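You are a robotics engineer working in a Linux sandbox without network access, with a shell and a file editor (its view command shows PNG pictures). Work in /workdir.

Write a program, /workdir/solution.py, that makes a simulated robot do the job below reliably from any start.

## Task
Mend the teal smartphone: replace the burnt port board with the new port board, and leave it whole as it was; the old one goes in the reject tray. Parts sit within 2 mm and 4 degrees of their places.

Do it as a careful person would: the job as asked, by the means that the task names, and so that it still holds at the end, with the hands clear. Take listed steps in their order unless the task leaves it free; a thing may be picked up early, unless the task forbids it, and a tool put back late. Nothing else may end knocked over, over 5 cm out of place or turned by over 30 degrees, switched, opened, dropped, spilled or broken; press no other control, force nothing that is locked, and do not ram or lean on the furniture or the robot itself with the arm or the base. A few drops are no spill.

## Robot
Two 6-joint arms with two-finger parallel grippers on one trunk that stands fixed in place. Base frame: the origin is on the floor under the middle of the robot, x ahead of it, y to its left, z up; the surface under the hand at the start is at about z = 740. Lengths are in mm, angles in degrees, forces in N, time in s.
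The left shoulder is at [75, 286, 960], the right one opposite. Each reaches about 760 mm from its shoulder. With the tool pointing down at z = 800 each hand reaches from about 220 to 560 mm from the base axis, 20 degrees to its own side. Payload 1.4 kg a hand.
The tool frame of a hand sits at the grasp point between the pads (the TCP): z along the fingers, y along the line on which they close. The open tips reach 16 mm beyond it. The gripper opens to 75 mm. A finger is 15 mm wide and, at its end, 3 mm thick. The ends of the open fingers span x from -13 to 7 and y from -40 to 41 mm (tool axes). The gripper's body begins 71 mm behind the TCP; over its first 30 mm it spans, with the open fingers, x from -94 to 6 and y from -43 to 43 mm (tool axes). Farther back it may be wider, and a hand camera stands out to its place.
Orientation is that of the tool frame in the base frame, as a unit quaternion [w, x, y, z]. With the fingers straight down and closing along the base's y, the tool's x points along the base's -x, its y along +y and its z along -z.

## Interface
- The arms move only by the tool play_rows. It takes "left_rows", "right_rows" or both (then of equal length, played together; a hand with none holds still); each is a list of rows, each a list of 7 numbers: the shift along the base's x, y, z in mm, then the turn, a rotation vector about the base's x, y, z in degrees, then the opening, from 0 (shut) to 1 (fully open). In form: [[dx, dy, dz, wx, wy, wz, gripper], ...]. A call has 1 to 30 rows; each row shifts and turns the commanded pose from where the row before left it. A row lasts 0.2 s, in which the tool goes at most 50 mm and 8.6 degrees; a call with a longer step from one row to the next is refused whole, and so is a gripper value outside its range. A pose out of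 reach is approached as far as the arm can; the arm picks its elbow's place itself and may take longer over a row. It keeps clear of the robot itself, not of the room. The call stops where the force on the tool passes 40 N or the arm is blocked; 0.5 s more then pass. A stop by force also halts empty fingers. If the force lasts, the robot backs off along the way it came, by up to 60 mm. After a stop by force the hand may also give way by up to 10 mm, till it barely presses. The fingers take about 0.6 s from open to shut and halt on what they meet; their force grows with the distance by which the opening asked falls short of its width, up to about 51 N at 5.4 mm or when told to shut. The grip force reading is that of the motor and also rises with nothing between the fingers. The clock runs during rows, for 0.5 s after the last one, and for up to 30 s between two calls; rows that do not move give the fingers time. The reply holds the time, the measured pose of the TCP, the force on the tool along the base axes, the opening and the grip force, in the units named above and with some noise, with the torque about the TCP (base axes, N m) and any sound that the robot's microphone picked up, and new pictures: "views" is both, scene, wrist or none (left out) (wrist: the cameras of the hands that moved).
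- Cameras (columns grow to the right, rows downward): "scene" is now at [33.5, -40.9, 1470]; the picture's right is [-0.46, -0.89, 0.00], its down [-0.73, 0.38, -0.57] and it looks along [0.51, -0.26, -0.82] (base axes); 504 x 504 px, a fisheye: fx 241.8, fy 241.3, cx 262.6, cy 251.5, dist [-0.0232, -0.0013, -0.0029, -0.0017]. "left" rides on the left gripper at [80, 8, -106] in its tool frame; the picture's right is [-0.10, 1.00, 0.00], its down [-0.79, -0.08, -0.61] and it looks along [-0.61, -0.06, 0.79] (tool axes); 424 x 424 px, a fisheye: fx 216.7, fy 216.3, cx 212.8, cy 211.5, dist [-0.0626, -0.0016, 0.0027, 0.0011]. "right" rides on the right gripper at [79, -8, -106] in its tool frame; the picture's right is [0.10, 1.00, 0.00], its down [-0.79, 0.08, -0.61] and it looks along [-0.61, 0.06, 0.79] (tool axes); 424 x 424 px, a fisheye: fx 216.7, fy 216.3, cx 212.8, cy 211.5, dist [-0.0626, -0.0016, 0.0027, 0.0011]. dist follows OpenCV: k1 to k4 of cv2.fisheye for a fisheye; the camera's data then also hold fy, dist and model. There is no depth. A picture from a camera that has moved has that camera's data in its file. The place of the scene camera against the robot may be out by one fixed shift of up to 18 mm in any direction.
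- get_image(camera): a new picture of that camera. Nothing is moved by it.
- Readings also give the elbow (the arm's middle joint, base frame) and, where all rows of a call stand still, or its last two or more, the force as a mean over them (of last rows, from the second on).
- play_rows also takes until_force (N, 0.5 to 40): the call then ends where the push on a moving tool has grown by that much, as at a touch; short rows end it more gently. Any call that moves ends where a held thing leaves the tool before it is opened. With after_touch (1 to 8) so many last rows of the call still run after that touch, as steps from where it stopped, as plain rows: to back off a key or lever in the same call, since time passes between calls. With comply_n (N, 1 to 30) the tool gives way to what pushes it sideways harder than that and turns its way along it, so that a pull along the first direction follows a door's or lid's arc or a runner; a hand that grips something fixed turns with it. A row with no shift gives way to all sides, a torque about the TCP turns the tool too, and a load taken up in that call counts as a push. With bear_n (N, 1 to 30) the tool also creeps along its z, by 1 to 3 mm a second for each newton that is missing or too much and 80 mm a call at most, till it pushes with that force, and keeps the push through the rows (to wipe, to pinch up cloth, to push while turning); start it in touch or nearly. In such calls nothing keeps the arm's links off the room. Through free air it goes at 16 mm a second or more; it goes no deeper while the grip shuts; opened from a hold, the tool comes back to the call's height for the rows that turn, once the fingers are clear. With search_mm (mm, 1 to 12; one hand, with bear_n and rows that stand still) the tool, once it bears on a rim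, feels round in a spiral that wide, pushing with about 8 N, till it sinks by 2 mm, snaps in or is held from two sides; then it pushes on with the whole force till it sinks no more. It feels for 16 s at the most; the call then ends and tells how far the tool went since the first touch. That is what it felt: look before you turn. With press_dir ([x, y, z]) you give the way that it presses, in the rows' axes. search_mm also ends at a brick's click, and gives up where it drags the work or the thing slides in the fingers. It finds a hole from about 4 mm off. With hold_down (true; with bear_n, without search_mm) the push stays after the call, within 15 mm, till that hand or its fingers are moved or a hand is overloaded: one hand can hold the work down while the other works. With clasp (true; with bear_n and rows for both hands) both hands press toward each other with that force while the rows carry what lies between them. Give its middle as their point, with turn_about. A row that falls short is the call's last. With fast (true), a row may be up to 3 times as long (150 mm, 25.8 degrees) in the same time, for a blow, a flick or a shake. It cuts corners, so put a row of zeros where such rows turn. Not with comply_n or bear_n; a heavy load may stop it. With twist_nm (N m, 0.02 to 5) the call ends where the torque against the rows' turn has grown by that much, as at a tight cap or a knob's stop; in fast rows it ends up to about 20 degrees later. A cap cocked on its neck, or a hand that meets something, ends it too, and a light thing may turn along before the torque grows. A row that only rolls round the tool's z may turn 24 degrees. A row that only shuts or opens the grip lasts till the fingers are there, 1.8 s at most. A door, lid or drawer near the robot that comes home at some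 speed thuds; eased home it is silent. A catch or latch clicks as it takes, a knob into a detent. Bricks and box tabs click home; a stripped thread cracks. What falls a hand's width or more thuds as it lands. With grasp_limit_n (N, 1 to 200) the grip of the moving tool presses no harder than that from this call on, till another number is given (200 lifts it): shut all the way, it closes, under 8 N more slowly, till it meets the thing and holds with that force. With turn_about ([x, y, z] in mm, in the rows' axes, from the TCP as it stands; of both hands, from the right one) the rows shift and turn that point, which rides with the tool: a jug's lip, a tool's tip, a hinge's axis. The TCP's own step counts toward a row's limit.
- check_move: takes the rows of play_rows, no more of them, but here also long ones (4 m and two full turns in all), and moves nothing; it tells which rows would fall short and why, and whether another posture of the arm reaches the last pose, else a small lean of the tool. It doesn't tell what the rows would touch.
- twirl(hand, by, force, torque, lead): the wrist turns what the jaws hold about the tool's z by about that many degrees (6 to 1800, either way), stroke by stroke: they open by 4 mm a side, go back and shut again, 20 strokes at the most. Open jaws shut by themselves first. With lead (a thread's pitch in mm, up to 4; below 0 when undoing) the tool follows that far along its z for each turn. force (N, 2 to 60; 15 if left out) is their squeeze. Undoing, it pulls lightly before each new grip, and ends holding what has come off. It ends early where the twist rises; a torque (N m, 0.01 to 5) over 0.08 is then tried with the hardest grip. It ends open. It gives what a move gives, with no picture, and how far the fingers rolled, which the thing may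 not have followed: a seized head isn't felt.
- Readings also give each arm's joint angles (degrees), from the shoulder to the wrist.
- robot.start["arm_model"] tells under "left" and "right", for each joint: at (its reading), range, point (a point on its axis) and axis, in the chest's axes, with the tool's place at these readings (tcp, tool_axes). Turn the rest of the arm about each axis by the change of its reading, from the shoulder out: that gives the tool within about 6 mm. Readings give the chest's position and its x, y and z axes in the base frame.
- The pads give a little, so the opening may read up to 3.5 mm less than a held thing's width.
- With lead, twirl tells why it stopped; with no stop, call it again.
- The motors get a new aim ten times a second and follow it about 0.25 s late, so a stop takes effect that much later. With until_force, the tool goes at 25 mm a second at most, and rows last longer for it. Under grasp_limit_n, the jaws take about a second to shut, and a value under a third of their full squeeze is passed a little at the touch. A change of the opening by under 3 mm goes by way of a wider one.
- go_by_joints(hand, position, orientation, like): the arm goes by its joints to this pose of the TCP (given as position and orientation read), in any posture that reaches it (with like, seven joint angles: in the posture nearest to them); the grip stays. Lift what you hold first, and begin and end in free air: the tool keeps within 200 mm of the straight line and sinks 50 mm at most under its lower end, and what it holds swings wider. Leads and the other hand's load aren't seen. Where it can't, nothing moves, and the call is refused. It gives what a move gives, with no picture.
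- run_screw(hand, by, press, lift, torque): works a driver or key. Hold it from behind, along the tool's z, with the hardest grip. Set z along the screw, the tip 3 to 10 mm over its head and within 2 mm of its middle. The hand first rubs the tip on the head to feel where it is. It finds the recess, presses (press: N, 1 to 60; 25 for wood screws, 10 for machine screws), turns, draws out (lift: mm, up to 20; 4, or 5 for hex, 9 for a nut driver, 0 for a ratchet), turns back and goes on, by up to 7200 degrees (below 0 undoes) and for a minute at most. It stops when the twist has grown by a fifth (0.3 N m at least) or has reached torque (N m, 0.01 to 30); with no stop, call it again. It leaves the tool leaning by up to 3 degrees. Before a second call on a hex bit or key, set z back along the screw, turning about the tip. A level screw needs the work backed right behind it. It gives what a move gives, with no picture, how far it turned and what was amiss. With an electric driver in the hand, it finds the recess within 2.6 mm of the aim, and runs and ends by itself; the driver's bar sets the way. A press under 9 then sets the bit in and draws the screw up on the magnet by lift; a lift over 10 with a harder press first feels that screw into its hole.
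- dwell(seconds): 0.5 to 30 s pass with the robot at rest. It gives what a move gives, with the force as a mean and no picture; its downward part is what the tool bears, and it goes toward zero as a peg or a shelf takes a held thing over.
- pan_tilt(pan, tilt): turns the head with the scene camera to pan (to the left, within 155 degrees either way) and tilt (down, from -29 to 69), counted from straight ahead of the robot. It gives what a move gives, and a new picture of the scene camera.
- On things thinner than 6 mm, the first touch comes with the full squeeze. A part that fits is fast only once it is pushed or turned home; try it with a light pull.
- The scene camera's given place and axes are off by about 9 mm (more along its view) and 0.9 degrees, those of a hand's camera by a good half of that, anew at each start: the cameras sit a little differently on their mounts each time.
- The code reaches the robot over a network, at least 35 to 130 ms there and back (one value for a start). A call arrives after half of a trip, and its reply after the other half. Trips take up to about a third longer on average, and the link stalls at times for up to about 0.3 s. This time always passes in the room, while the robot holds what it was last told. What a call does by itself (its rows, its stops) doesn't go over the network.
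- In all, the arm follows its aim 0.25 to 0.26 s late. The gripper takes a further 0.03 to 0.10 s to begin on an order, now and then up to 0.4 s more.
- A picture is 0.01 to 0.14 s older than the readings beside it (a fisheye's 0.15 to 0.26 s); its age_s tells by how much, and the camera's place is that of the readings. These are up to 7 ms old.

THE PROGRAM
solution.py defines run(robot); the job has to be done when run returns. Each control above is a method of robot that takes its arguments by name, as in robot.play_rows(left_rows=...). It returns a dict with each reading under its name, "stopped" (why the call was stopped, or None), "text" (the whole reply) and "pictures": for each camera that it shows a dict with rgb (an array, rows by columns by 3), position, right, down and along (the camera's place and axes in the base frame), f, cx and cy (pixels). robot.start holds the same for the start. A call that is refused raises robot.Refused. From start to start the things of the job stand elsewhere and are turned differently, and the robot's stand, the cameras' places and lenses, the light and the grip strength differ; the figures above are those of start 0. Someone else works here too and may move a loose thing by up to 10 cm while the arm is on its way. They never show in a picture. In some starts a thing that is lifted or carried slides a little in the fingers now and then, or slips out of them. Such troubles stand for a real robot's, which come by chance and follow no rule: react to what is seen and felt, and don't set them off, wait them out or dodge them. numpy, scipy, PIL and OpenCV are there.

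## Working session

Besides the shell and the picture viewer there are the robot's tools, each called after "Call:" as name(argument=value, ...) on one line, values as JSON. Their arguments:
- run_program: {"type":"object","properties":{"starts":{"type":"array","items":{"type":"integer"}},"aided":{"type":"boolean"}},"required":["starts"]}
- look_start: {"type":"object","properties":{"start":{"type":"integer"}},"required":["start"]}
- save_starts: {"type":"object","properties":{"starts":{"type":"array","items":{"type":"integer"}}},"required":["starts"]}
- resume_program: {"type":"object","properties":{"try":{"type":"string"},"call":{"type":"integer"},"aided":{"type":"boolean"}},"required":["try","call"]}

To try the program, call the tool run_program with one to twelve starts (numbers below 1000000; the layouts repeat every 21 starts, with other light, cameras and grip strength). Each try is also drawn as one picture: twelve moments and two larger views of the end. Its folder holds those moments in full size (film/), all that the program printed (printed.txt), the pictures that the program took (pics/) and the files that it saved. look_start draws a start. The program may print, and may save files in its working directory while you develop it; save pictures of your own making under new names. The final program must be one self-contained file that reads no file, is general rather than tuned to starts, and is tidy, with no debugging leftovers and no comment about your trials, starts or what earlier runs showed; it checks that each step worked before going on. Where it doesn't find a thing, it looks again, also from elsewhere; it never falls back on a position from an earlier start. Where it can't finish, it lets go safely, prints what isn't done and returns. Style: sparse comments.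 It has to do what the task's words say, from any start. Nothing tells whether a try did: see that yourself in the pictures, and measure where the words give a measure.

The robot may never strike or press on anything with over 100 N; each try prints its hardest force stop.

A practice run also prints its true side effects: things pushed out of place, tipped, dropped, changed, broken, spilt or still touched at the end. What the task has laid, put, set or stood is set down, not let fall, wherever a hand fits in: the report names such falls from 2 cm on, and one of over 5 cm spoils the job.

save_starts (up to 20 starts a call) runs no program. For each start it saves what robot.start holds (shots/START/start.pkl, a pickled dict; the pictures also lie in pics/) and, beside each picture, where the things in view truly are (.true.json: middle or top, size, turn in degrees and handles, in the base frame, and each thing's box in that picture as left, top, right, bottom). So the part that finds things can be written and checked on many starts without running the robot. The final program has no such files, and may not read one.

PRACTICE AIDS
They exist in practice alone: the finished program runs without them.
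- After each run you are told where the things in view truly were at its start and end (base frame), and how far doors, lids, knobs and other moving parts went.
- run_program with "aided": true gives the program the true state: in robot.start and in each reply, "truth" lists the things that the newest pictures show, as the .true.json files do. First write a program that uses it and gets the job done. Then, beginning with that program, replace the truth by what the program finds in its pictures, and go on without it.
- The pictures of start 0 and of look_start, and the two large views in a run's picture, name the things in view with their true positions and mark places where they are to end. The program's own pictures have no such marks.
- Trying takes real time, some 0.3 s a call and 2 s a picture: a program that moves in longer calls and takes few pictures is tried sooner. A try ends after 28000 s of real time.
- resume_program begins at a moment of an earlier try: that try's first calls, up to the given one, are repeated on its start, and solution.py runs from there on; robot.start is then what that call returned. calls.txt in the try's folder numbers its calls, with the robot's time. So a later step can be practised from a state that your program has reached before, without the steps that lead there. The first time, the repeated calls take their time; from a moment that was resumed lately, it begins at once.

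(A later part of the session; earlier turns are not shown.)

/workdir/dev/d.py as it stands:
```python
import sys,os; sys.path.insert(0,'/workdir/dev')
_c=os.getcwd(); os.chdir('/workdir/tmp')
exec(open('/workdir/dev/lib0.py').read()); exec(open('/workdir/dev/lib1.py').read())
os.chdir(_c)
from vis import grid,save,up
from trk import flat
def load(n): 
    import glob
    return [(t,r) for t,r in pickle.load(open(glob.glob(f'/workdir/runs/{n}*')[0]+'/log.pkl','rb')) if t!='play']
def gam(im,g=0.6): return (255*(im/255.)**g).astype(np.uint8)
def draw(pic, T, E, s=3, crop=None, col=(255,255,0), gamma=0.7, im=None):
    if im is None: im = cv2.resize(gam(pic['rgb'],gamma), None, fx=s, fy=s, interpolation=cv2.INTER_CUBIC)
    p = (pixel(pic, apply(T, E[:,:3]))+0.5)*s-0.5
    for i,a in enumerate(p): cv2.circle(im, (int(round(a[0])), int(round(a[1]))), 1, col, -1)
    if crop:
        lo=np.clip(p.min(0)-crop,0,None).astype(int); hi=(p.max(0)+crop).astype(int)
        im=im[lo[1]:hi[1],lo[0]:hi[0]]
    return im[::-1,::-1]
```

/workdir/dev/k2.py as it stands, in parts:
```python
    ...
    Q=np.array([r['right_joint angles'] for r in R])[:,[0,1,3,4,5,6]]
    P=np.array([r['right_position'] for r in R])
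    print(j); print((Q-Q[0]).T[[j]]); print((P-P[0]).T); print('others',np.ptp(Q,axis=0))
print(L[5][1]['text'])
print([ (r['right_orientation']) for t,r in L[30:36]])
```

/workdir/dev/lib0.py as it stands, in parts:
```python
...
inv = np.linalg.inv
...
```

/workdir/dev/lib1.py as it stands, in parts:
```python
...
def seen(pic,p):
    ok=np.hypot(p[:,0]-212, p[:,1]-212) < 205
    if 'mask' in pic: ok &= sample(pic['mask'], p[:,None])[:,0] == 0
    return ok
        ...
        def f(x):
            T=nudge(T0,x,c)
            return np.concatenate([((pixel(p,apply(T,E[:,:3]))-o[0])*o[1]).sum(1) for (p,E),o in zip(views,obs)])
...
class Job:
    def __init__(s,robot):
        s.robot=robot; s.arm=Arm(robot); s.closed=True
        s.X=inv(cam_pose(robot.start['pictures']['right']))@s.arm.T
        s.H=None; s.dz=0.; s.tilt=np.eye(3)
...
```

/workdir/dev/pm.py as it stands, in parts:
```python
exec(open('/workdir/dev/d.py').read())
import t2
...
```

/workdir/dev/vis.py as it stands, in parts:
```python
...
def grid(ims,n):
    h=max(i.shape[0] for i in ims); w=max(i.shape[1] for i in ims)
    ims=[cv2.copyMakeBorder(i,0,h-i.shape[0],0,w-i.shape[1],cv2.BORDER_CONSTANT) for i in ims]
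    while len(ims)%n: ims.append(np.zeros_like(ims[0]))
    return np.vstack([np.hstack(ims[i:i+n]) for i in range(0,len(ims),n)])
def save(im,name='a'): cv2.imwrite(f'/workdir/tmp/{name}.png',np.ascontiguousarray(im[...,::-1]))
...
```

```bash
cd /workdir; cat dev/vis.py | head -60; sed -n 1,40p dev/trk.py; ls shots/0 shots/0/pics 2>/dev/null; cat shots/0/pics/*scene.true.json | head -100; ls runs/012_start5 runs/012_start5/film
```

```text
import numpy as np, cv2, pickle
def project(pic, P):
    P=np.asarray(P,float)-np.asarray(pic['position'])
    x=P@np.asarray(pic['right']); y=P@np.asarray(pic['down']); z=P@np.asarray(pic['along'])
    r=np.hypot(x,y)+1e-9; th=np.arctan2(r,z); k=pic['dist']; t2=th*th
    d=th*(1+t2*(k[0]+t2*(k[1]+t2*(k[2]+t2*k[3]))))
    return np.stack([pic['f']*d*x/r+pic['cx'], pic['fy']*d*y/r+pic['cy']],-1)
def plane(pic,o,u,v,w,h,s):
    X,Y=np.meshgrid(np.arange(int(w*s))/s-w/2,np.arange(int(h*s))/s-h/2)
    P=np.asarray(o,float)+X[...,None]*np.asarray(u,float)+Y[...,None]*np.asarray(v,float)
    uv=project(pic,P).astype(np.float32)
    return cv2.remap(pic['rgb'],uv[...,0],uv[...,1],cv2.INTER_CUBIC)
def top(pic,c,w,h,s): return plane(pic,c,[0,-1,0],[-1,0,0],w,h,s)
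def grid(ims,n):
    h=max(i.shape[0] for i in ims); w=max(i.shape[1] for i in ims)
    ims=[cv2.copyMakeBorder(i,0,h-i.shape[0],0,w-i.shape[1],cv2.BORDER_CONSTANT) for i in ims]
    while len(ims)%n: ims.append(np.zeros_like(ims[0]))
    return np.vstack([np.hstack(ims[i:i+n]) for i in range(0,len(ims),n)])
def save(im,name='a'): cv2.imwrite(f'/workdir/tmp/{name}.png',np.ascontiguousarray(im[...,::-1]))
def up(im,s): return cv2.resize(im,None,fx=s,fy=s,interpolation=cv2.INTER_CUBIC)
import numpy as np, cv2
from scipy.spatial.transform import Rotation as Rot
def rv(v): return Rot.from_rotvec(np.radians(np.asarray(v, float))).as_matrix()
def logR(R): return np.degrees(Rot.from_matrix(R).as_rotvec())
def pose(p=(0,0,0), R=np.eye(3)):
    T = np.eye(4); T[:3,:3] = R; T[:3,3] = p
    return T
inv = np.linalg.inv
def apply(T, P): return np.asarray(P, float) @ T[:3,:3].T + T[:3,3]
def cam_pose(pic):
    R = np.array([pic['right'], pic['down'], pic['along']]).T
    u, _, vt = np.linalg.svd(R)
    return pose(pic['position'], u @ vt)
def pixel(pic, X):
    r = np.hypot(X[...,0], X[...,1]) + 1e-9
    th = np.arctan2(r, X[...,2]); k = pic['dist']; t2 = th*th
    d = th*(1+t2*(k[0]+t2*(k[1]+t2*(k[2]+t2*k[3]))))/r
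    return np.stack([pic['f']*d*X[...,0]+pic['cx'], pic['fy']*d*X[...,1]+pic['cy']], -1)
def ray(pic, uv):
    uv=np.asarray(uv,float)
    x=(uv[...,0]-pic['cx'])/pic['f']; y=(uv[...,1]-pic['cy'])/pic['fy']
    d=np.hypot(x,y)+1e-9; th=d.copy(); k=pic['dist']
    for _ in range(8):
        t2=th*th; th=d/(1+t2*(k[0]+t2*(k[1]+t2*(k[2]+t2*k[3]))))
    return np.stack([np.sin(th)*x/d,np.sin(th)*y/d,np.cos(th)],-1)
def sample(img, uv):
    uv = uv.astype(np.float32); sh = uv.shape[:-1]
    uv = uv.reshape(sh[0], -1, 2)
    return cv2.remap(img, uv[...,0], uv[...,1], cv2.INTER_LINEAR).reshape(sh + img.shape[2:])
def flat(pic, T, c, w, h, s, img=None):
    """T: object in camera. top view, up=+x, left=+y"""
    Y, X = np.meshgrid(w/2-np.arange(int(w*s))/s, h/2-np.arange(int(h*s))/s)
    P = np.stack([X, Y, 0*X], -1) + c
    uv = pixel(pic, apply(T, P)).astype(np.float32)
    return cv2.remap(pic['rgb'] if img is None else img, uv[...,0], uv[...,1], cv2.INTER_CUBIC)
# edge rows: x y z, outward nx ny nz, colour weights (inside minus outside)
def seg(a, b, out, col, n):
    a, b = np.array(a, float), np.array(b, float)
    t = (np.arange(n)[:,None]+0.5)/n
    return np.hstack([a+t*(b-a), np.tile(out, (n,1)), np.tile(col, (n,1))])
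shots/0:
pics
start.pkl

shots/0/pics:
000_left.json
000_left.png
000_left.true.json
000_right.json
000_right.png
000_right.true.json
000_scene.json
000_scene.png
000_scene.true.json
{"time_s": 0.0, "things": [{"name": "new port board", "centre": [435.0, 0.0, 759.0], "size": [20.0, 46.0, 3.0], "yaw": -90.0, "tilt": 0, "foot_top_z": [757.0, 760.0], "box": [190, 276, 199, 291]}, {"name": "back cover", "centre": [505.0, -165.0, 782.0], "size": [160.0, 75.0, 29.0], "yaw": -90.0, "tilt": 0, "foot_top_z": [767.0, 796.0], "box": [207, 233, 253, 264]}, {"name": "scrap", "top": [523.0, 48.0, 752.0], "size": [104.0, 79.0], "yaw": -80.0}, {"name": "phone holder", "centre": [505.0, -165.0, 761.0], "size": [200.0, 115.0, 25.0], "yaw": -90.0, "tilt": 0, "foot_top_z": [748.0, 773.0], "box": [200, 227, 265, 273]}, {"name": "blue job board", "centre": [485.0, -165.0, 772.0], "size": [580.0, 235.0, 64.0], "yaw": -90.0, "tilt": 0, "foot_top_z": [740.0, 804.0], "box": [162, 198, 320, 319]}, {"name": "reject tray", "centre": [523.0, 48.0, 759.0], "size": [110.0, 85.0, 22.0], "yaw": -80.0, "tilt": 0, "foot_top_z": [748.0, 770.0], "box": [169, 250, 192, 281]}, {"name": "folded blue t-shirt", "centre": [401.0, 349.0, 769.0], "size": [286.0, 372.0, 20.0], "yaw": -179.0, "tilt": 0, "foot_top_z": [760.0, 779.0], "box": [59, 275, 167, 404]}, {"name": "folded blue t-shirt", "centre": [405.0, 343.0, 749.0], "size": [286.0, 372.0, 20.0], "yaw": 179.0, "tilt": 0, "foot_top_z": [736.0, 762.0], "box": [112, 338, 157, 375]}]}runs/012_start5:
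calls.txt
film
film.png
log.pkl
out.txt
pics
printed.txt
solution.py

runs/012_start5/film:
00_0s.png
01_17s.png
02_28s.png
03_47s.png
04_59s.png
05_77s.png
06_90s.png
07_108s.png
08_120s.png
09_143s.png
10_161s.png
11_189s.png
```

View /workdir/start0/pics/000_scene.png

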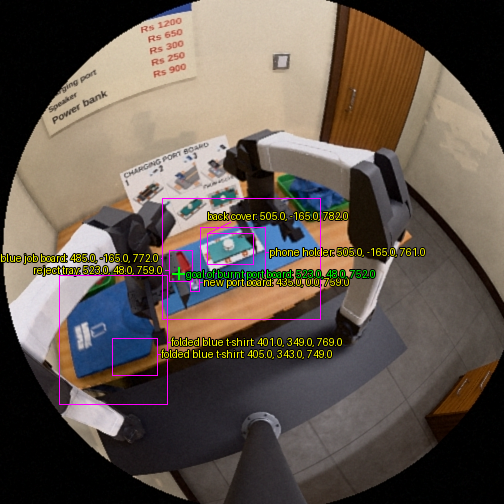

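```bash
cd /workdir; cat > dev/q.py <<'E'
exec(open('/workdir/dev/d.py').read())
L=[(t,r) for t,r in load('012_start5') if 'pic' in r]
print([ (i,t) for i,(t,r) in enumerate(L)])
sel=[3,4,5,8,9,11,12,13,15,17,18,20,22,24,25,28]
ims=[]
for i in sel:
    im=np.ascontiguousarray(gam(L[i][1]['pic']['rgb'],0.75)[::-1,::-1]); cv2.putText(im,f'{i} {L[i][0]}',(5,15),0,0.5,(255,255,0),1); ims.append(im)
save(grid(ims,4))
E
python dev/q.py; cat runs/012_start5/out.txt | grep -v '>>' | head -150 | cut -c1-150 | sed -n 1,60p
```

```text
[(0, 'f'), (1, 'f'), (2, 'f'), (3, 'v'), (4, 'cover'), (5, 'cover held'), (6, 'cover held'), (7, 'cover mat'), (8, 'sp bay'), (9, 'sp bay'), (10, 'sp held'), (11, 'sp held'), (12, 'sp mat'), (13, 'old bay'), (14, 'old bay'), (15, 'old held'), (16, 'tray'), (17, 'old tray'), (18, 'new'), (19, 'new'), (20, 'new'), (21, 'new'), (22, 'new'), (23, 'new held'), (24, 'new held'), (25, 'new held'), (26, 'new held'), (27, 'new held'), (28, 'new in'), (29, 'new bay'), (30, 'sp mat'), (31, 'sp mat'), (32, 'sp held'), (33, 'sp held'), (34, 'sp held'), (35, 'sp held'), (36, 'sp in'), (37, 'sp bay'), (38, 'cover mat'), (39, 'cover held'), (40, 'cover held'), (41, 'cover held'), (42, 'cover held'), (43, 'cover in'), (44, 'end')]
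go [ -60. -120.  900.] [-0.3   0.3   0.3   0.1   0.06 -0.25] -0.1 75.0 5.3
go [ -60. -120.  830.] [-1.1  -0.7  -0.5  -0.02  0.26  0.26] 1.4 75.0 6.7
calib 0.8904761904761904 [  77.92    1.28 -112.49]
go [-40.   0. 860.] [-1.2  -1.8  -3.   -0.41  0.73  0.16] -0.6 60.2 13.3
look v 0.99 [ 2.26 -0.82  0.57 -1.29 -0.91  0.16]
best 0 0.0
go [  6.9  -4.2 837. ] [-1.65 -0.93  0.17 -0.45 -0.1   0.32] 0.1 60.2 17.0
go [  4.3   0.4 822. ] [ 3.13 -0.49  2.67 -0.04 -0.19  0.32] 0.8 60.2 18.6
look cover 0.99 [-0.49  0.    0.2  -0.1  -0.04  0.22]
go [  2.4   3.7 811. ] [ 3.5   0.16  2.77  0.28 -0.49  0.23] 1.9 60.2 20.1
go [  1.    6.2 803. ] [ 1.88 -0.09  1.07  0.45 -0.5   0.07] 0.6 60.2 21.4
go [  0.   8. 797.] [-0.49 -0.74 -1.33 -0.03  0.3   0.38] 1.1 60.2 22.6
look cover held 0.96 [ 0.61 -0.96 -0.51  0.01 -0.04 -0.23]
go [  0.   8. 819.] [-5.18  1.39 -5.43 -0.26  0.32  0.31] -2.9 33.5 26.1
go [ -25. -187.  819.] [ 0.93  0.34  2.57 -0.07 -0.15 -0.01] -1.1 33.5 28.5
go [ -25.  -192.2  793. ] [-0.66  1.58 -3.13  0.09  0.36 -0.18] 1.5 33.5 30.7
go [ -25.  -188.4  782. ] [-0.46 -1.77  0.17  0.09  0.36 -0.18] 0.9 33.5 32.1
go [ -25.  -186.3  776. ] [-0.06 -1.17 -1.13  0.09  0.51  0.14] 0.5 33.5 33.3
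go [ -25. -187.  833.] [ 0.34 -0.27  2.27  0.25 -0.14 -0.01] -3.2 61.5 36.2
best 0 0.0
go [  8.3  52.2 826. ] [-1.98  1.9  -2.03  0.39  0.3  -0.17] 0.9 61.5 39.3
look sp bay 0.99 [ 0.15  0.67 -0.62  0.08  0.18  0.23]
go [  5.2  56.5 811. ] [1.03 0.82 2.84 0.64 0.31 0.06] 1.5 61.5 41.1
go [  2.9  59.6 800. ] [ 0.7   0.31  0.64  0.16  0.29 -0.27] 1.3 61.5 42.4
look sp bay 1.0 [ 0.01 -0.57 -0.38 -0.28 -0.13  0.01]
go [  1.2  61.8 792. ] [ 0.06 -0.04  0.06  0.06 -0.01 -0.09] 2.7 61.5 43.9
go [ -0.1  63.6 785.5] [ 0.6  -0.37 -0.14 -0.1   0.15 -0.1 ] 1.4 61.5 45.1
look sp held 0.98 [ 0.25 -0.32 -0.14  0.03  0.07 -0.07]
go [  0.   63.5 806. ] [-2.35 -0.37 -3.38 -0.23  0.37 -0.01] -1.1 51.5 48.9
go [-98.  50. 806.] [ 0.22  1.19  3.32  0.17  0.1  -0.  ] -0.5 51.5 50.5
look sp held 0.93 [0.53 0.45 0.36 0.02 0.51 0.04]
go [-94.3  46.3 779. ] [ 0.89  1.21 -1.42  0.02  0.47 -0.53] 2.0 51.5 52.8
go [-97.  49. 768.] [ 2.69 -1.24 -0.52 -0.22 -0.26 -0.28] 2.3 51.5 54.2
go [-98.5  50.5 762. ] [ 1.26 -1.76  2.28 -0.38 -0.43  0.05] 4.2 51.5 55.4
go [-98.  50. 809.] [ 0.87 -2.66 -0.42 -0.39 -0.42  0.21] -1.5 63.5 58.5
look sp mat 0.91 [ 0.06  0.28  0.38 -0.08 -0.12 -0.1 ]
go [  7.3  53.6 818. ] [-3.19  3.95 -0.64 -0.64 -0.26 -0.06] 0.6 57.5 60.6
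look old bay 0.97 [-1.9   1.99 -0.2   0.06 -0.55  0.37]
go [  4.6  57.3 805. ] [ 2.72  2.44  4.75  0.39 -0.96  0.16] 1.5 57.5 62.3
go [  2.7  59.8 796. ] [ 1.48  0.47 -0.15  0.3  -0.07  0.31] 1.4 57.5 63.6
look old bay 0.98 [ 0.67 -1.4  -0.02 -0.1   0.33 -0.23]
go [  1.2  61.8 789. ] [ 1.2  -2.82 -3.47  0.37  0.09  0.09] 0.3 57.5 65.1
go [ -0.2  63.8 782. ] [ 0.14 -2.01  1.03  0.29  0.16  0.09] 1.4 57.5 66.3
look old held 1.0 [ 0.24 -1.59 -0.35 -0.14 -0.23 -0.07]
go [  0.   63.5 803. ] [-2.64 -2.43 -3.31 -0.32  0.56 -0.16] -1.9 45.5 70.3
best 32 14.243485708027622
go [ 33.4 203.4 809.6] [-3.03  0.26  2.95 -0.34  0.22 -0.03] 0.1 45.5 73.5
go [ 38.5 198.6 791.6] [ 0.03  0.95  0.65 -0.09 -0.08 -0.17] 0.0 45.5 75.3
go [ 35.5 201.5 779.6] [ 2.56 -0.06  1.95  0.01 -0.12 -0.02] 1.0 45.5 76.9
go [ 33.7 203.2 772.6] [ 2.13 -1.86  1.85  0.01 -0.13  0.09] 2.1 45.5 78.1
go [ 33.4 203.4 816.6] [-1.92 -1.53 -9.45 -0.7   0.68  0.22] -1.4 54.5 80.8
go [-57.5 155.4 818. ] [-2.82  2.81  2.99  0.24 -0.21 -0.14] -0.3 60.5 83.9
go [-70. 235. 800.] [ 0.73  0.28  1.29  0.37 -0.36  0.25] -1.6 60.5 85.9
go [-70. 245. 775.] [ 1.96  1.28  4.59  0.29 -0.45  0.02] 1.4 60.5 87.4
go [-57.5 155.4 818. ] [ 0.59  1.43 -0.81  0.38 -0.04  0.18] 0.1 60.5 89.6
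go [-63.1 159.7 797. ] [ 1.12  0.94  1.99  0.65 -0.14  0.03] 1.4 60.5 91.6
go [-66.1 162.  786. ] [ 0.27  1.27  0.49  0.5  -0.31  0.19] 0.6 60.5 93.0
go [-68.3 163.7 778. ] [-0.21 -1.34 -2.21 -0.06 -0.08  0.02] 0.3 60.5 94.4
go [-70. 165. 772.] [-1.15 -0.94  0.39 -0.13 -0.    0.02] 1.2 60.5 95.6
go [-70. 165. 803.] [-0.46  0.07 -2.01 -0.46 -0.    0.17] -1.4 45.5 99.9
```

View /workdir/tmp/a.png

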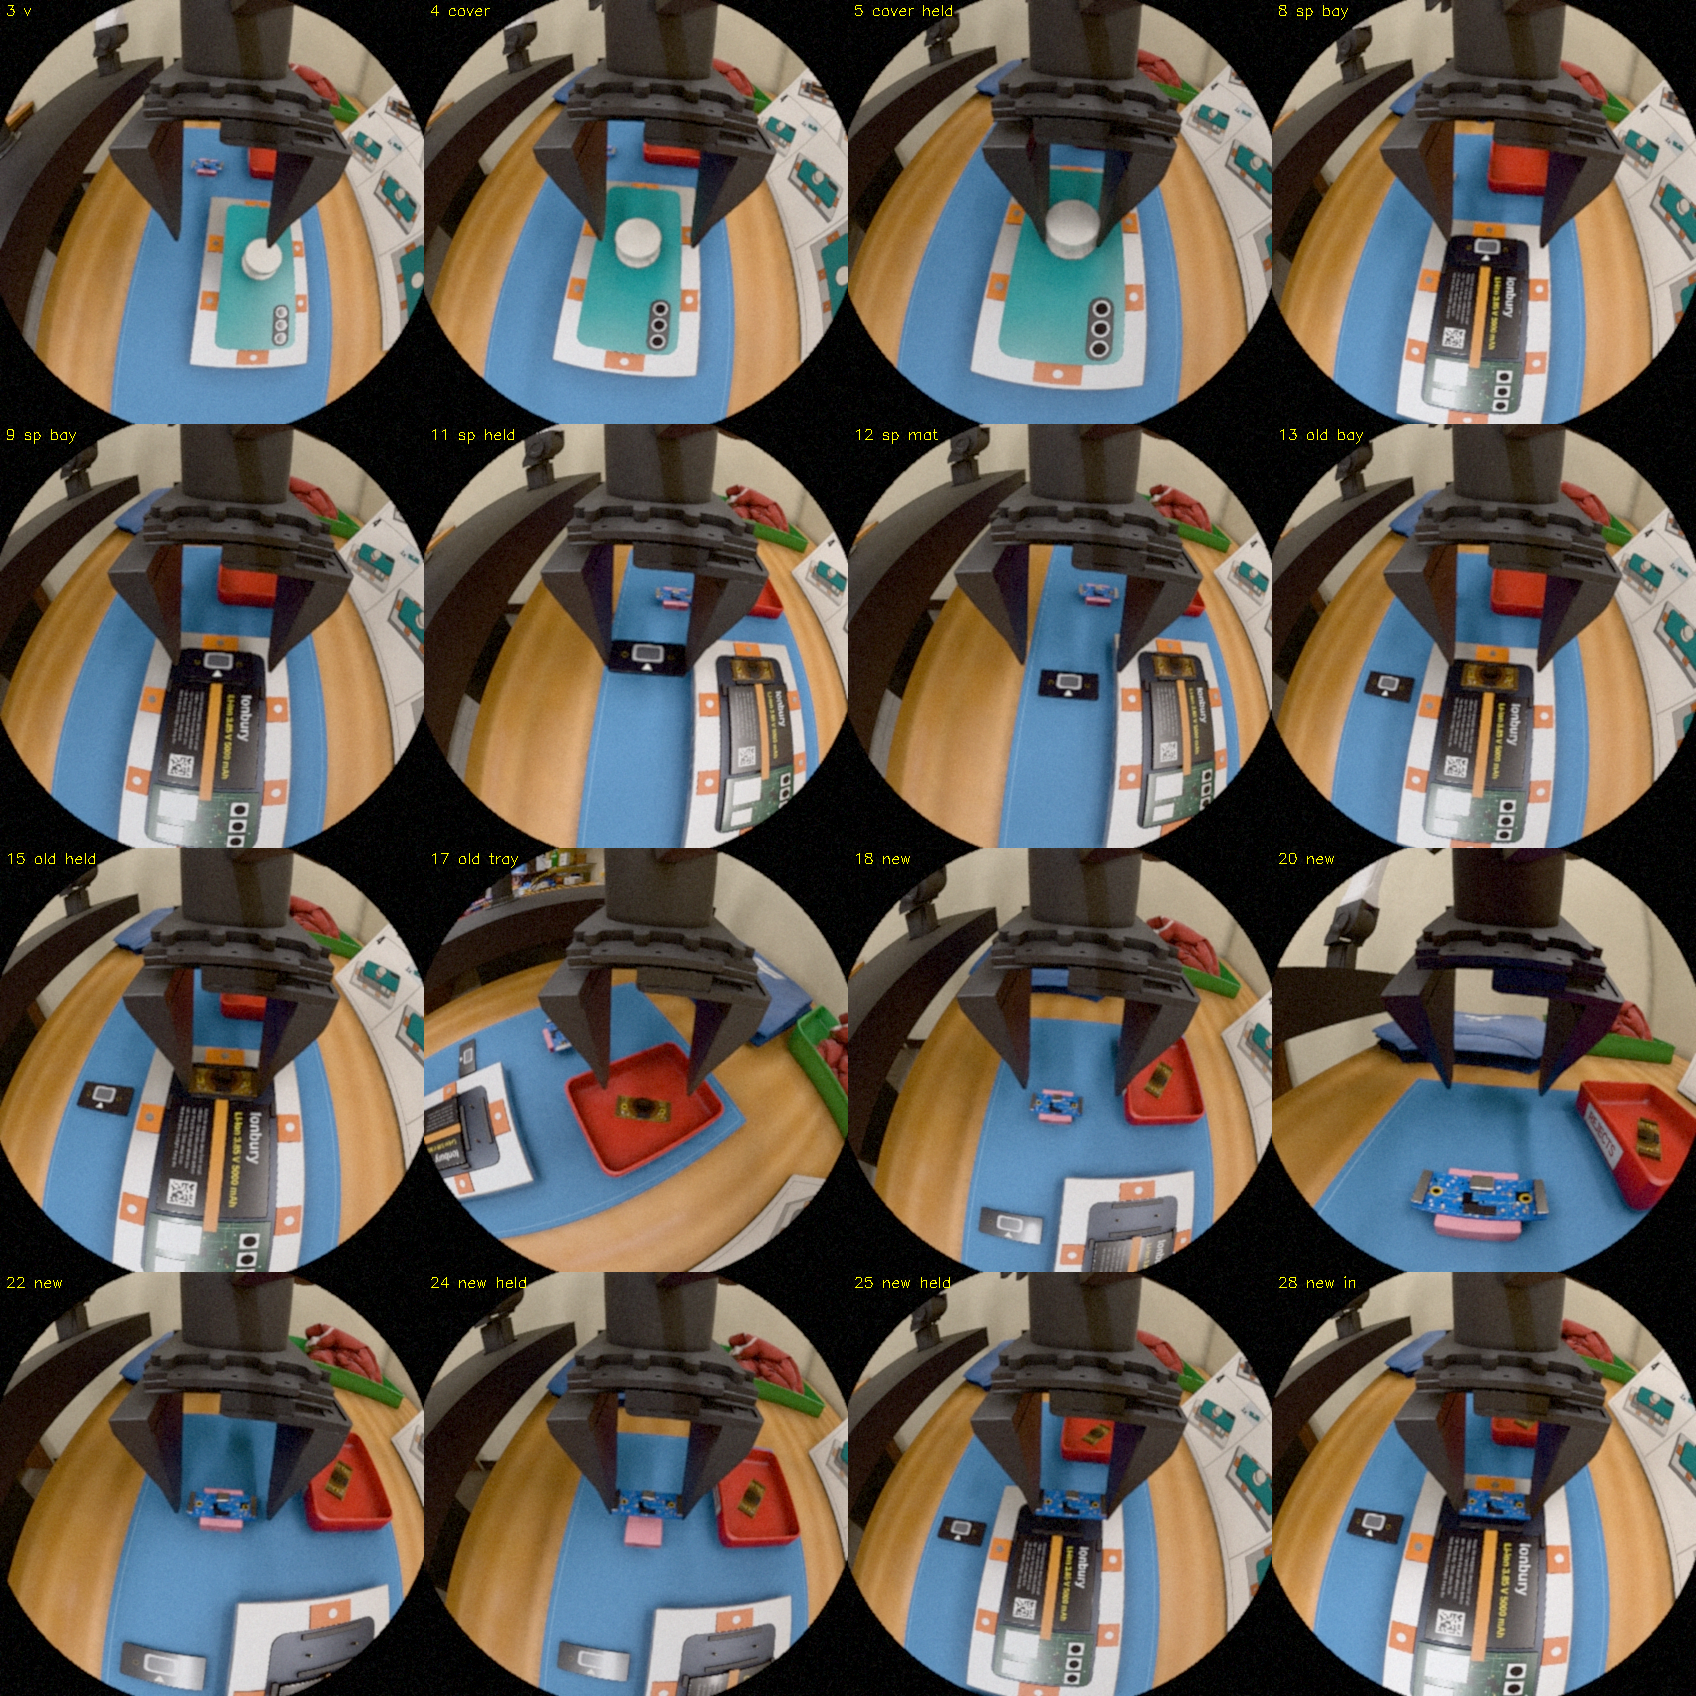

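```bash
mkdir -p /workdir/src; cd /workdir; cat > src/a_vision.py <<'E'
"""Replace the port board of the teal phone, with the right arm and its camera.

Cover and speaker are laid on the mat, the burnt board goes to the tray, then the new
board, the speaker and the cover go in. Poses are 4x4 matrices; units mm, degrees, N.
"""
import cv2
import numpy as np
from numpy.linalg import inv, norm
from scipy.spatial.transform import Rotation

# ---------------------------------------------------------------- geometry


def turn(vector):
    return Rotation.from_rotvec(np.radians(np.asarray(vector, float))).as_matrix()


def angles(R):
    return np.degrees(Rotation.from_matrix(R).as_rotvec())


def spin(yaw):
    return turn([0, 0, yaw])


def yaw_of(T):
    return np.degrees(np.arctan2(T[1, 0], T[0, 0]))


def pose(place=(0, 0, 0), R=np.eye(3)):
    T = np.eye(4)
    T[:3, :3], T[:3, 3] = R, place
    return T


def pose_from_axes(place, axes):
    u, _, vt = np.linalg.svd(np.array(axes).T)
    return pose(place, u @ vt)


def apply(T, points):
    return np.asarray(points, float) @ T[:3, :3].T + T[:3, 3]


def gap(A, B):
    """Shift and rotation vector that lead from pose A to pose B."""
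    return np.r_[B[:3, 3] - A[:3, 3], angles(B[:3, :3] @ A[:3, :3].T)]


def shifted(T, step):
    return pose(T[:3, 3] + step[:3], turn(step[3:]) @ T[:3, :3])


def lift(T, height):
    return pose([0, 0, height]) @ T


def upright(yaw, lean=0):
    """Fingers down, turned by yaw and leaning about the line on which they close."""
    return spin(yaw) @ turn([0, -lean, 0]) @ np.diag([-1.0, 1.0, -1.0])


# ---------------------------------------------------------------- edge models
# An edge point is a row: place, direction (anticlockwise round its patch), and RGB
# weights under which the patch is brighter than its surroundings.

LIGHT = np.array([0.35, 0.35, 0.35])
WHITE = np.array([1.0, 0.0, 0.0])
TEAL = np.array([-0.6, 1.0, -0.55])
BLUE = np.array([-1.0, 0.0, 1.0])
BRASS = np.array([0.2, 0.8, -1.0])
OLIVE = np.array([-0.3, 1.3, -1.0])
ORANGE = np.array([0.3, -0.2, -1.0])
RED = np.array([1.0, -1.0, 0.0])
BLACK = np.array([-0.3, -0.4, -0.5])


def line(a, b, colour, n, trim=0.0):
    a, b = np.array(a, float), np.array(b, float)
    t = trim + (1 - 2 * trim) * (np.arange(n)[:, None] + 0.5) / n
    return np.hstack([a + t * (b - a), np.tile(np.r_[(b - a) / norm(b - a), colour], (n, 1))])


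def arc(centre, radius, colour, n, start=0, end=360):
    a = np.radians(start + (np.arange(n) + 0.5) / n * (end - start))
    c, s = np.cos(a), np.sin(a)
    return np.column_stack([centre + radius * np.column_stack([c, s, 0 * a]), -s, c, 0 * a, np.tile(colour, (n, 1))])


def chain(corners, z, colour, counts, trim=0.1):
    P = [(x, y, z) for x, y in corners]
    return np.vstack([line(a, b, colour, n, trim) for a, b, n in zip(P, P[1:] + P[:1], counts)])


def box(centre, hx, hy, radius, colour, counts):
    """Rounded rectangle; counts are the points on a corner, a side along x and a side along y."""
    c, rows = np.array(centre, float), []
    for i, (sx, sy) in enumerate(((1, 1), (-1, 1), (-1, -1), (1, -1))):
        rows.append(arc(c + [sx * (hx - radius), sy * (hy - radius), 0], radius, colour, counts[0], 90 * i, 90 * i + 90))
    for s in (1, -1):
        rows.append(line(c + [s * (hx - radius), s * hy, 0], c + [-s * (hx - radius), s * hy, 0], colour, counts[1]))
        rows.append(line(c + [s * hx, -s * (hy - radius), 0], c + [s * hx, s * (hy - radius), 0], colour, counts[2]))
    return np.vstack(rows)


def facing(edges, eye):
    """Above zero where the wall under an edge point is turned toward the eye."""
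    d = eye - edges[:, :3]
    return (d[:, 0] * edges[:, 4] - d[:, 1] * edges[:, 3]) / d[:, 2]


def silhouette(edges, eye, foot=0.0):
    edges[facing(edges, eye) > 0, 2] = foot
    return edges


def holder_edges(eye):
    rows = [box([0, 0, 15.3], 56.95, 99.43, 1.5, WHITE, (0, 30, 50))]
    for s in (1, -1):
        rows.append(chain([(15 * s, 87.5 * s), (15 * s, 95.74 * s), (-15 * s, 95.74 * s), (-15 * s, 87.5 * s)],
                          17.8, ORANGE, (4, 8, 4)))
        for y in (32, -32):
            rows.append(chain([(46.3 * s, y - 10 * s), (54.14 * s, y - 10 * s), (54.14 * s, y + 10 * s),
                               (46.3 * s, y + 10 * s)], 17.8, ORANGE, (4, 6, 4)))
    return np.vstack(rows)


def cover_edges(eye):
    top, foot = arc([0, 8, 28.7], 17.5, -TEAL, 32), arc([0, 8, 8], 18.3, -TEAL, 32)
    return np.vstack([box([0, 0, 8], 37.5, 80, 9.63, TEAL, (4, 12, 28)),
                      box([21.97, -56.09, 8.5], 7.42, 20.23, 7.41, -TEAL, (3, 0, 8)),
                      top[facing(top, eye) < 0.03], foot[facing(foot, eye) > 0.2]])


def phone_edges(eye):
    cover = cover_edges(eye - [0, 0, 19])
    cover[:, 2] += 19
    return np.vstack([holder_edges(eye), cover])


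def speaker_edges(eye):
    return np.vstack([silhouette(box([0, 0, 4], 26.16, 12.85, 2, -LIGHT, (0, 12, 6)), eye),
                      box([0, 2.63, 4], 10.81, 7.23, 4, LIGHT, (2, 8, 4)),
                      box([0, 2.54, 4], 8.01, 4.68, 1.5, -LIGHT, (1, 6, 3)),
                      chain([(-4.18, -11.2), (4.18, -11.2), (0, -5.62)], 4, LIGHT, (3, 3, 3), 0.2),
                      arc([16, 0, 4], 2.37, BRASS, 6), arc([-16, 0, 4], 2.37, BRASS, 6)])


def new_board_edges(eye):
    rows = [silhouette(line([-22, -9.32, 3], [22, -9.32, 3], BLUE, 16), eye),
            silhouette(chain([(19, 10.14), (4, 10.14), (-4, 10.14), (-19, 10.14)], 3, BLUE, (5, 0, 5)), eye),
            chain([(-4.52, 10.4), (-4.52, 1.15), (4.52, 1.15), (4.52, 10.4)], 4.79, -BLUE, (3, 4, 3)),
            chain([(-6.21, -8.57), (5.45, -8.57), (5.45, -4.39), (0, -4.39), (-2.98, -2.6), (-2.98, 1.63),
                   (-6.21, 1.63)], 3.19, [0, -0.4, -0.7], (5, 2, 3, 0, 2, 1, 5))]
    for s in (1, -1):
        rows += [arc([16 * s, 0, 3], 2.32, BRASS, 10), arc([16 * s, 0, 3], 1.04, -LIGHT, 6),
                 line([19.38 * s, -8 * s, 3.72], [19.38 * s, 8 * s, 3.72], BLUE, 8),
                 silhouette(line([23.48 * s, -8 * s, 3.72], [23.48 * s, 8 * s, 3.72], -BLUE, 8), eye)]
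    return np.vstack(rows)


def burnt_board_edges(eye):
    rim = chain([(-9, 10), (-23, 10), (-23, -10), (23, -10), (23, 10), (9, 10)], 3, OLIVE, (6, 8, 16, 8, 6))
    return np.vstack([silhouette(rim, eye), arc([16, 0, 3], 3, BRASS, 6), arc([-16, 0, 3], 3, BRASS, 6),
                      arc([0, 3.4, 3], 12, -BRASS, 8, -40, 30), arc([0, 3.4, 3], 12, -BRASS, 8, 150, 220)])


def tray_edges(eye):
    return silhouette(box([0, 0, 22], 42.5, 55.1, 10.8, RED, (3, 14, 18)), eye, 2.5)


FINGER = np.array([[-53.5, 2.4, -41.85], [-6.9, 0, 14.15], [7, 0, 14.15], [7, 2.68, 14.15], [7, 7.5, -12.83],
                   [7, 21.7, -46.85]])


def finger(width, side):
    return (FINGER + [0, width / 2, 0]) * [1, side, 1]


def finger_edges(width):
    rows = []
    for side in (1, -1):
        P = finger(width, side)
        for a, b, n, trim in zip(P, P[1:], (30, 5, 3, 12, 20), (0.02, 0.15, 0.4, 0.08, 0.08)):
            rows.append(line(a, b, BLACK, n, trim) if side < 0 else line(b, a, BLACK, n, trim))
    return np.vstack(rows)


class Thing:
    """Its frame is at the middle of its underside. `size` is length, width and the height of its face."""

    def __init__(self, name, edges, size, enough, width=None, home=None):
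        self.name, self.edges, self.size, self.enough = name, edges, np.array(size, float), enough
        self.width, self.home = width, home
        self.pose, self.at_home = None, False

    def corners(self, margin=0.0):
        x, y = self.size[:2] / 2 + margin
        return np.array([[x, y, 0], [-x, y, 0], [-x, -y, 0], [x, -y, 0]])


# ---------------------------------------------------------------- vision


class View:
    """A picture of the hand's camera, with a mask over what hides the bench."""

    def __init__(self, picture):
        self.lens = picture
        self.rgb = picture['rgb'].astype(np.float32)
        self.mask = np.zeros(self.rgb.shape[:2], np.uint8)
        self.room = None

    def pixel(self, X):
        r = np.hypot(X[..., 0], X[..., 1]) + 1e-9
        theta = np.arctan2(r, X[..., 2])
        d = theta * np.polyval([*self.lens['dist'][::-1], 1], theta ** 2) / r
        return np.stack([self.lens['f'] * d * X[..., 0] + self.lens['cx'],
                         self.lens['fy'] * d * X[..., 1] + self.lens['cy']], -1)

    def hide(self, T, polygon):
        P = np.vstack([np.linspace(a, b, 8) for a, b in zip(polygon, np.roll(polygon, -1, 0))])
        outline = [self.pixel(apply(T, P)).round().astype(np.int32)]
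        cv2.fillPoly(self.mask, outline, 1)
        cv2.polylines(self.mask, outline, True, 1, 6)

    def hide_hand(self, mount, width):
        for s in (1, -1):
            root = [[7, s * (width / 2 + 30), -72], [-60, s * (width / 2 + 30), -72], [-60, s * width / 2, -72]]
            self.hide(mount, np.vstack([finger(width, s), root]))
        self.mask[int(self.pixel(apply(mount, [7, 0, -66]))[1]):] = 1

    def shows(self, uv):
        inside = norm(uv - np.array(self.mask.shape) / 2, axis=-1) < 0.48 * len(self.mask)
        return inside & (sample(self.mask, uv) == 0)

    def project(self, T, edges):
        """Pixels of edge points, with the directions along and across the edge."""
        p = self.pixel(apply(T, edges[:, :3]))
        along = self.pixel(apply(T, edges[:, :3] + 0.2 * edges[:, 3:6])) - p
        along /= norm(along, axis=1, keepdims=True)
        return p, along, np.column_stack([-along[:, 1], along[:, 0]])

    def from_above(self, T, z, half, grain):
        """The plane at height z of frame T as a square picture, rows along x, and where it is seen."""
        g = np.arange(-half, half + 1) * grain
        uv = self.pixel(apply(T, np.stack(np.broadcast_arrays(g[:, None], g[None], z), -1)))
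        return sample(self.rgb, uv), self.shows(uv)

    def nearest_edges(self, T, edges, reach):
        """The best step in colour across each edge point: place, normal, weight, visibility."""
        p, along, across = self.project(T, edges)
        s = np.arange(-reach - 1.5, reach + 1.51, 0.5)
        uv = (p[:, None, None] + s[None, :, None, None] * across[:, None, None]
              + np.array([-1, 0, 1.0])[None, None, :, None] * along[:, None, None])
        profile = (sample(self.rgb, uv).mean(2) * edges[:, None, 6:]).sum(-1)
        step, s = profile[:, :-4] + profile[:, 1:-3] - profile[:, 3:-1] - profile[:, 4:], s[2:-2]
        k = np.argmax((step * np.exp(-0.5 * (s / (1.2 * reach)) ** 2))[:, 1:-1], 1) + 1
        a, b, c = (step[np.arange(len(k)), k + i] for i in (-1, 0, 1))
        offset = s[k] + 0.5 * np.clip(0.5 * (a - c) / np.minimum(a - 2 * b + c, -1e-6), -1, 1)
        shown = self.shows(p)
        return p + offset[:, None] * across, across, shown * (b > 12) * np.minimum(b / 40, 1), shown

    def shift_scores(self, T, edges, shifts):
        down, right = np.gradient(cv2.GaussianBlur(self.rgb, (0, 0), 1.0), axis=(0, 1))
        p, _, across = self.project(T, edges)
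        uv = p[:, None] + shifts
        slope = sample(right, uv) * across[:, None, :1] + sample(down, uv) * across[:, None, 1:]
        return np.clip(-(slope * edges[:, None, 6:]).sum(-1) / 8, -0.3, 1).mean(0)


def sample(image, uv):
    flat = uv.astype(np.float32).reshape(len(uv), -1, 2)
    return cv2.remap(image, flat[..., 0], flat[..., 1], cv2.INTER_LINEAR).reshape(uv.shape[:-1] + image.shape[2:])


def track(pairs, guess, spread, pivot, reaches, x=np.zeros(6)):
    """Fit one pose to (view, edges) pairs, near the guess. Returns it and the share of points that agree."""
    def moved(x):
        return guess @ pose(pivot + x[:3], turn(x[3:])) @ pose(-pivot)

    def misfit(x):
        T = moved(x)
        return np.concatenate([((view.pixel(apply(T, edges[:, :3])) - hit[0]) * hit[1]).sum(1)
                               for (view, edges), hit in zip(pairs, hits)])

    prior = (0.25 / np.array(spread, float)) ** 2
    for reach in reaches:
        hits = [view.nearest_edges(moved(x), edges, reach) for view, edges in pairs]
        weight = np.concatenate([hit[2] for hit in hits])
        for _ in range(3):
            e = misfit(x)
            J = np.column_stack([(misfit(x + 0.01 * v) - e) / 0.01 for v in np.eye(6)])
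            w = weight / (1 + (4 * e / reach) ** 2) ** 2
            x = x - np.linalg.solve(J.T @ (J * w[:, None]) + np.diag(prior), J.T @ (w * e) + prior * x)
    shown = sum(hit[3].sum() for hit in hits)
    return moved(x), ((weight > 0) & (np.abs(misfit(x)) < 0.7)).sum() / max(shown, 0.5 * len(weight))


def scan(view, thing, T, reach, swing, count):
    """The most promising shifts and turns of a thing in the plane of its face, round the pose T."""
    radius, face = norm(thing.size[:2]) / 2, thing.size[2]
    grain = max(0.8, radius / 40)
    n, rim = int(reach / grain), int((radius + 30) / grain)
    image, shown = view.from_above(T, face, n + rim, grain)
    gx, gy = np.gradient(cv2.GaussianBlur(image, (0, 0), 1.0) / 6, axis=(0, 1)) * shown[..., None]
    eye, responses, found = inv(T)[:3, 3], {}, []
    for yaw in np.linspace(-swing, swing, 2 * int(np.ceil(np.radians(swing) * radius / grain / 2.5)) + 1):
        R = spin(yaw)
        edges = thing.edges(eye @ R)
        P, along = edges[:, :3] @ R.T, edges[:, 3:6] @ R.T
        P = eye + (P - eye) * (face - eye[2]) / (P[:, 2:] - eye[2])
        cells = np.clip(np.round(P[:, :2] / grain).astype(int), -rim, rim) + rim
        sectors = np.round(np.arctan2(along[:, 1], along[:, 0]) * 8 / np.pi).astype(int) % 16
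        score = np.zeros((2 * n + 1, 2 * n + 1), np.float32)
        for (i, j), sector, colour in zip(cells, sectors, edges[:, 6:].astype(np.float32)):
            key = (sector, *colour)
            if key not in responses:
                a = sector * np.pi / 8
                responses[key] = np.clip(float(np.cos(a)) * (gy @ colour) - float(np.sin(a)) * (gx @ colour), -1, 1)
            score += responses[key][i:i + 2 * n + 1, j:j + 2 * n + 1]
        i, j = np.unravel_index(score.argmax(), score.shape)
        found.append((score[i, j] / len(edges), pose([(i - n) * grain, (j - n) * grain, 0], R)))
    return [T @ step for _, step in sorted(found, key=lambda f: -f[0])[:count]]


def match(view, thing, T, reach, swing, spread, count=2):
    """The best fit of a thing round the pose T (camera frame), and how much of it agrees."""
    reaches = (8, 6, 4, 3, 2, 2) if thing.size[1] > 100 else (3, 3, 2, 2)
    fits = []
    for guess in scan(view, thing, T, reach, swing, count):
        edges = thing.edges(inv(guess)[:3, 3])
        fits.append(track([(view, edges)], guess, spread, np.array([0, 0, thing.size[2]]), reaches))
    return max(fits, key=lambda fit: fit[1])
E
cat > dev/n.py <<'E'
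import sys,os,pickle,glob,json,time; sys.path.insert(0,'/workdir/dev')
exec(open('/workdir/src/a_vision.py').read())
np.set_printoptions(linewidth=200,suppress=True,precision=2)
from vis import grid,save,up
def load(n): return [(t,r) for t,r in pickle.load(open(sorted(glob.glob(f'/workdir/runs/{n}*'))[0]+'/log.pkl','rb')) if t!='play']
def gam(im,g=0.6): return (255*(im/255.)**g).astype(np.uint8)
def draw(v, T, E, s=3, crop=None, col=(255,0,255), gamma=0.7, im=None):
    if im is None: im = cv2.resize(gam(v.rgb,gamma), None, fx=s, fy=s, interpolation=cv2.INTER_CUBIC)
    q=v.pixel(apply(T, E[:,:3])); p = (q+0.5)*s-0.5
    for a,ok in zip(p,v.shows(q)): cv2.circle(im, (int(round(a[0])), int(round(a[1]))), 1, col if ok else (0,255,0), -1)
    if crop:
        lo=np.clip(p.min(0)-crop,0,None).astype(int); hi=(p.max(0)+crop).astype(int)
        im=im[lo[1]:hi[1],lo[0]:hi[0]]
    return np.ascontiguousarray(im[::-1,::-1])
def fitw(im,w=400): 
    k=w/max(im.shape[:2]); return cv2.resize(im,None,fx=k,fy=k,interpolation=cv2.INTER_AREA)
PH=Thing('phone',phone_edges,(114,199,15.3),.75); HO=Thing('holder',holder_edges,(114,199,15.3),.75)
CO=Thing('cover',cover_edges,(75,160,8),.7); SP=Thing('speaker',speaker_edges,(52,26,4),.6); NB=Thing('new',new_board_edges,(46,20,3),.6); OB=Thing('old',burnt_board_edges,(46,20,3),.6); TR=Thing('tray',tray_edges,(85,110,22),.7)
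def mk(r):
    v=View(r['pic']); v.hide_hand(r['X'],r['rep']['right_width']); v.room=r['X']@inv(r['tool']); return v
E
cat > dev/q.py <<'E'
exec(open('/workdir/dev/n.py').read())
print(upright(90,20)-turn([20,0,0])@spin(90)@np.diag([-1,1,-1.]))
ims=[]
for k in range(20):
    st=pickle.load(open(f'/workdir/shots/{k}/start.pkl','rb')); p=st['pictures']['right']
    tr=[t for t in json.load(open(f'/workdir/shots/{k}/pics/000_scene.true.json'))['things'] if t['name']=='phone holder'][0]['centre']
    w,x,y,z=st['right_orientation']; B=pose(st['right_position'],Rotation.from_quat([x,y,z,w]).as_matrix())
    room=inv(pose_from_axes(p['position'],[p['right'],p['down'],p['along']]))
    v=View(p); v.hide_hand(room@B,75); t=time.time()
    T,g=match(v,PH,room@pose([450,-140,748]),220,180,(30,30,30,8,8,10),4)
    P=inv(room)@T; print(k,round(g,2),P[:3,3]-[tr[0],tr[1],748],angles(P[:3,:3]),round(time.time()-t,2),B[:3,3])
    im=draw(v,T,PH.edges(inv(T)[:3,3]),1); im[(v.mask[::-1,::-1]>0)]//=2; ims.append(fitw(im,320))
save(grid(ims,5))
E
python dev/q.py
```

```text
[[ 0.  0.  0.]
 [ 0.  0.  0.]
 [ 0. -0.  0.]]
0 0.84 [-5.44 18.9  10.76] [ 2.66 -1.6   0.99] 0.62 [ 331.4 -213.7  970.3]
1 0.81 [-12.07 -14.66 -17.72] [-2.42  3.08  2.33] 0.65 [ 305.  -127.7  970.8]
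2 0.87 [-6.02 -4.3  -7.12] [-0.57  0.74  0.09] 0.64 [320.  -91.3 970. ]
3 0.85 [-13.86   7.64  -6.34] [1.77 0.77 0.09] 0.59 [ 308.4 -126.1  970.5]
4 0.81 [10.08 19.74  9.73] [ 2.88 -4.52 -0.81] 0.98 [262.8 -70.5 970.6]
5 0.86 [-6.1  -4.1  -4.13] [ 0.89  0.55 -0.4 ] 0.61 [ 335.8 -206.4  970.2]
6 0.85 [-6.82 14.2   3.97] [ 0.54 -1.61  2.07] 0.63 [ 297.5 -150.3 1019.6]
7 0.85 [-36.94  -0.64 -11.47] [0.03 7.21 0.42] 0.69 [ 334.6 -206.8  973.7]
8 0.87 [10.44  0.99 17.77] [ 1.48 -4.19 -3.58] 0.63 [ 338.8 -272.6  970.3]
9 0.87 [12.42  1.67  1.5 ] [ 0.01 -2.02 -0.96] 0.62 [ 311.9 -122.3  970.3]
10 0.87 [-0.8  -4.85 -3.09] [-0.56 -0.7  -3.86] 0.69 [ 299.4 -257.6 1025.8]
11 0.86 [-2.82  8.88  7.04] [ 0.28 -1.28  2.85] 0.86 [ 304.3 -133.9  970.2]
12 0.78 [ 1.89 -6.7  -1.22] [ 0.03 -0.61 -0.3 ] 1.27 [ 298.  -149.9  970. ]
13 0.86 [-9.03 -7.68 -8.62] [-0.8   2.1  -0.78] 1.25 [ 312.8 -238.7  970. ]
14 0.87 [ 9.87  6.66 10.33] [ 1.96 -3.04 -3.68] 0.77 [ 319.9 -102.2  970.4]
15 0.86 [ 3.81 -8.48  0.8 ] [-1.74 -2.03 -1.02] 0.69 [ 321.5 -228.9 1013.3]
16 0.81 [ 2.82 -1.99  3.07] [ 1.49 -1.18 -2.27] 0.67 [ 293.2 -159.2  990.7]
17 0.85 [-10.47   0.95  -3.69] [0.42 1.27 0.51] 0.73 [ 297.8 -257.5 1004.5]
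18 0.76 [-6.17 -6.22 -0.15] [-0.78 -1.11  0.53] 0.7 [ 304.4 -133.6  970. ]
19 0.87 [  2.23 -13.24  -5.27] [-1.46  0.26 -3.65] 0.71 [ 322.1 -228.4 1009.3]
```

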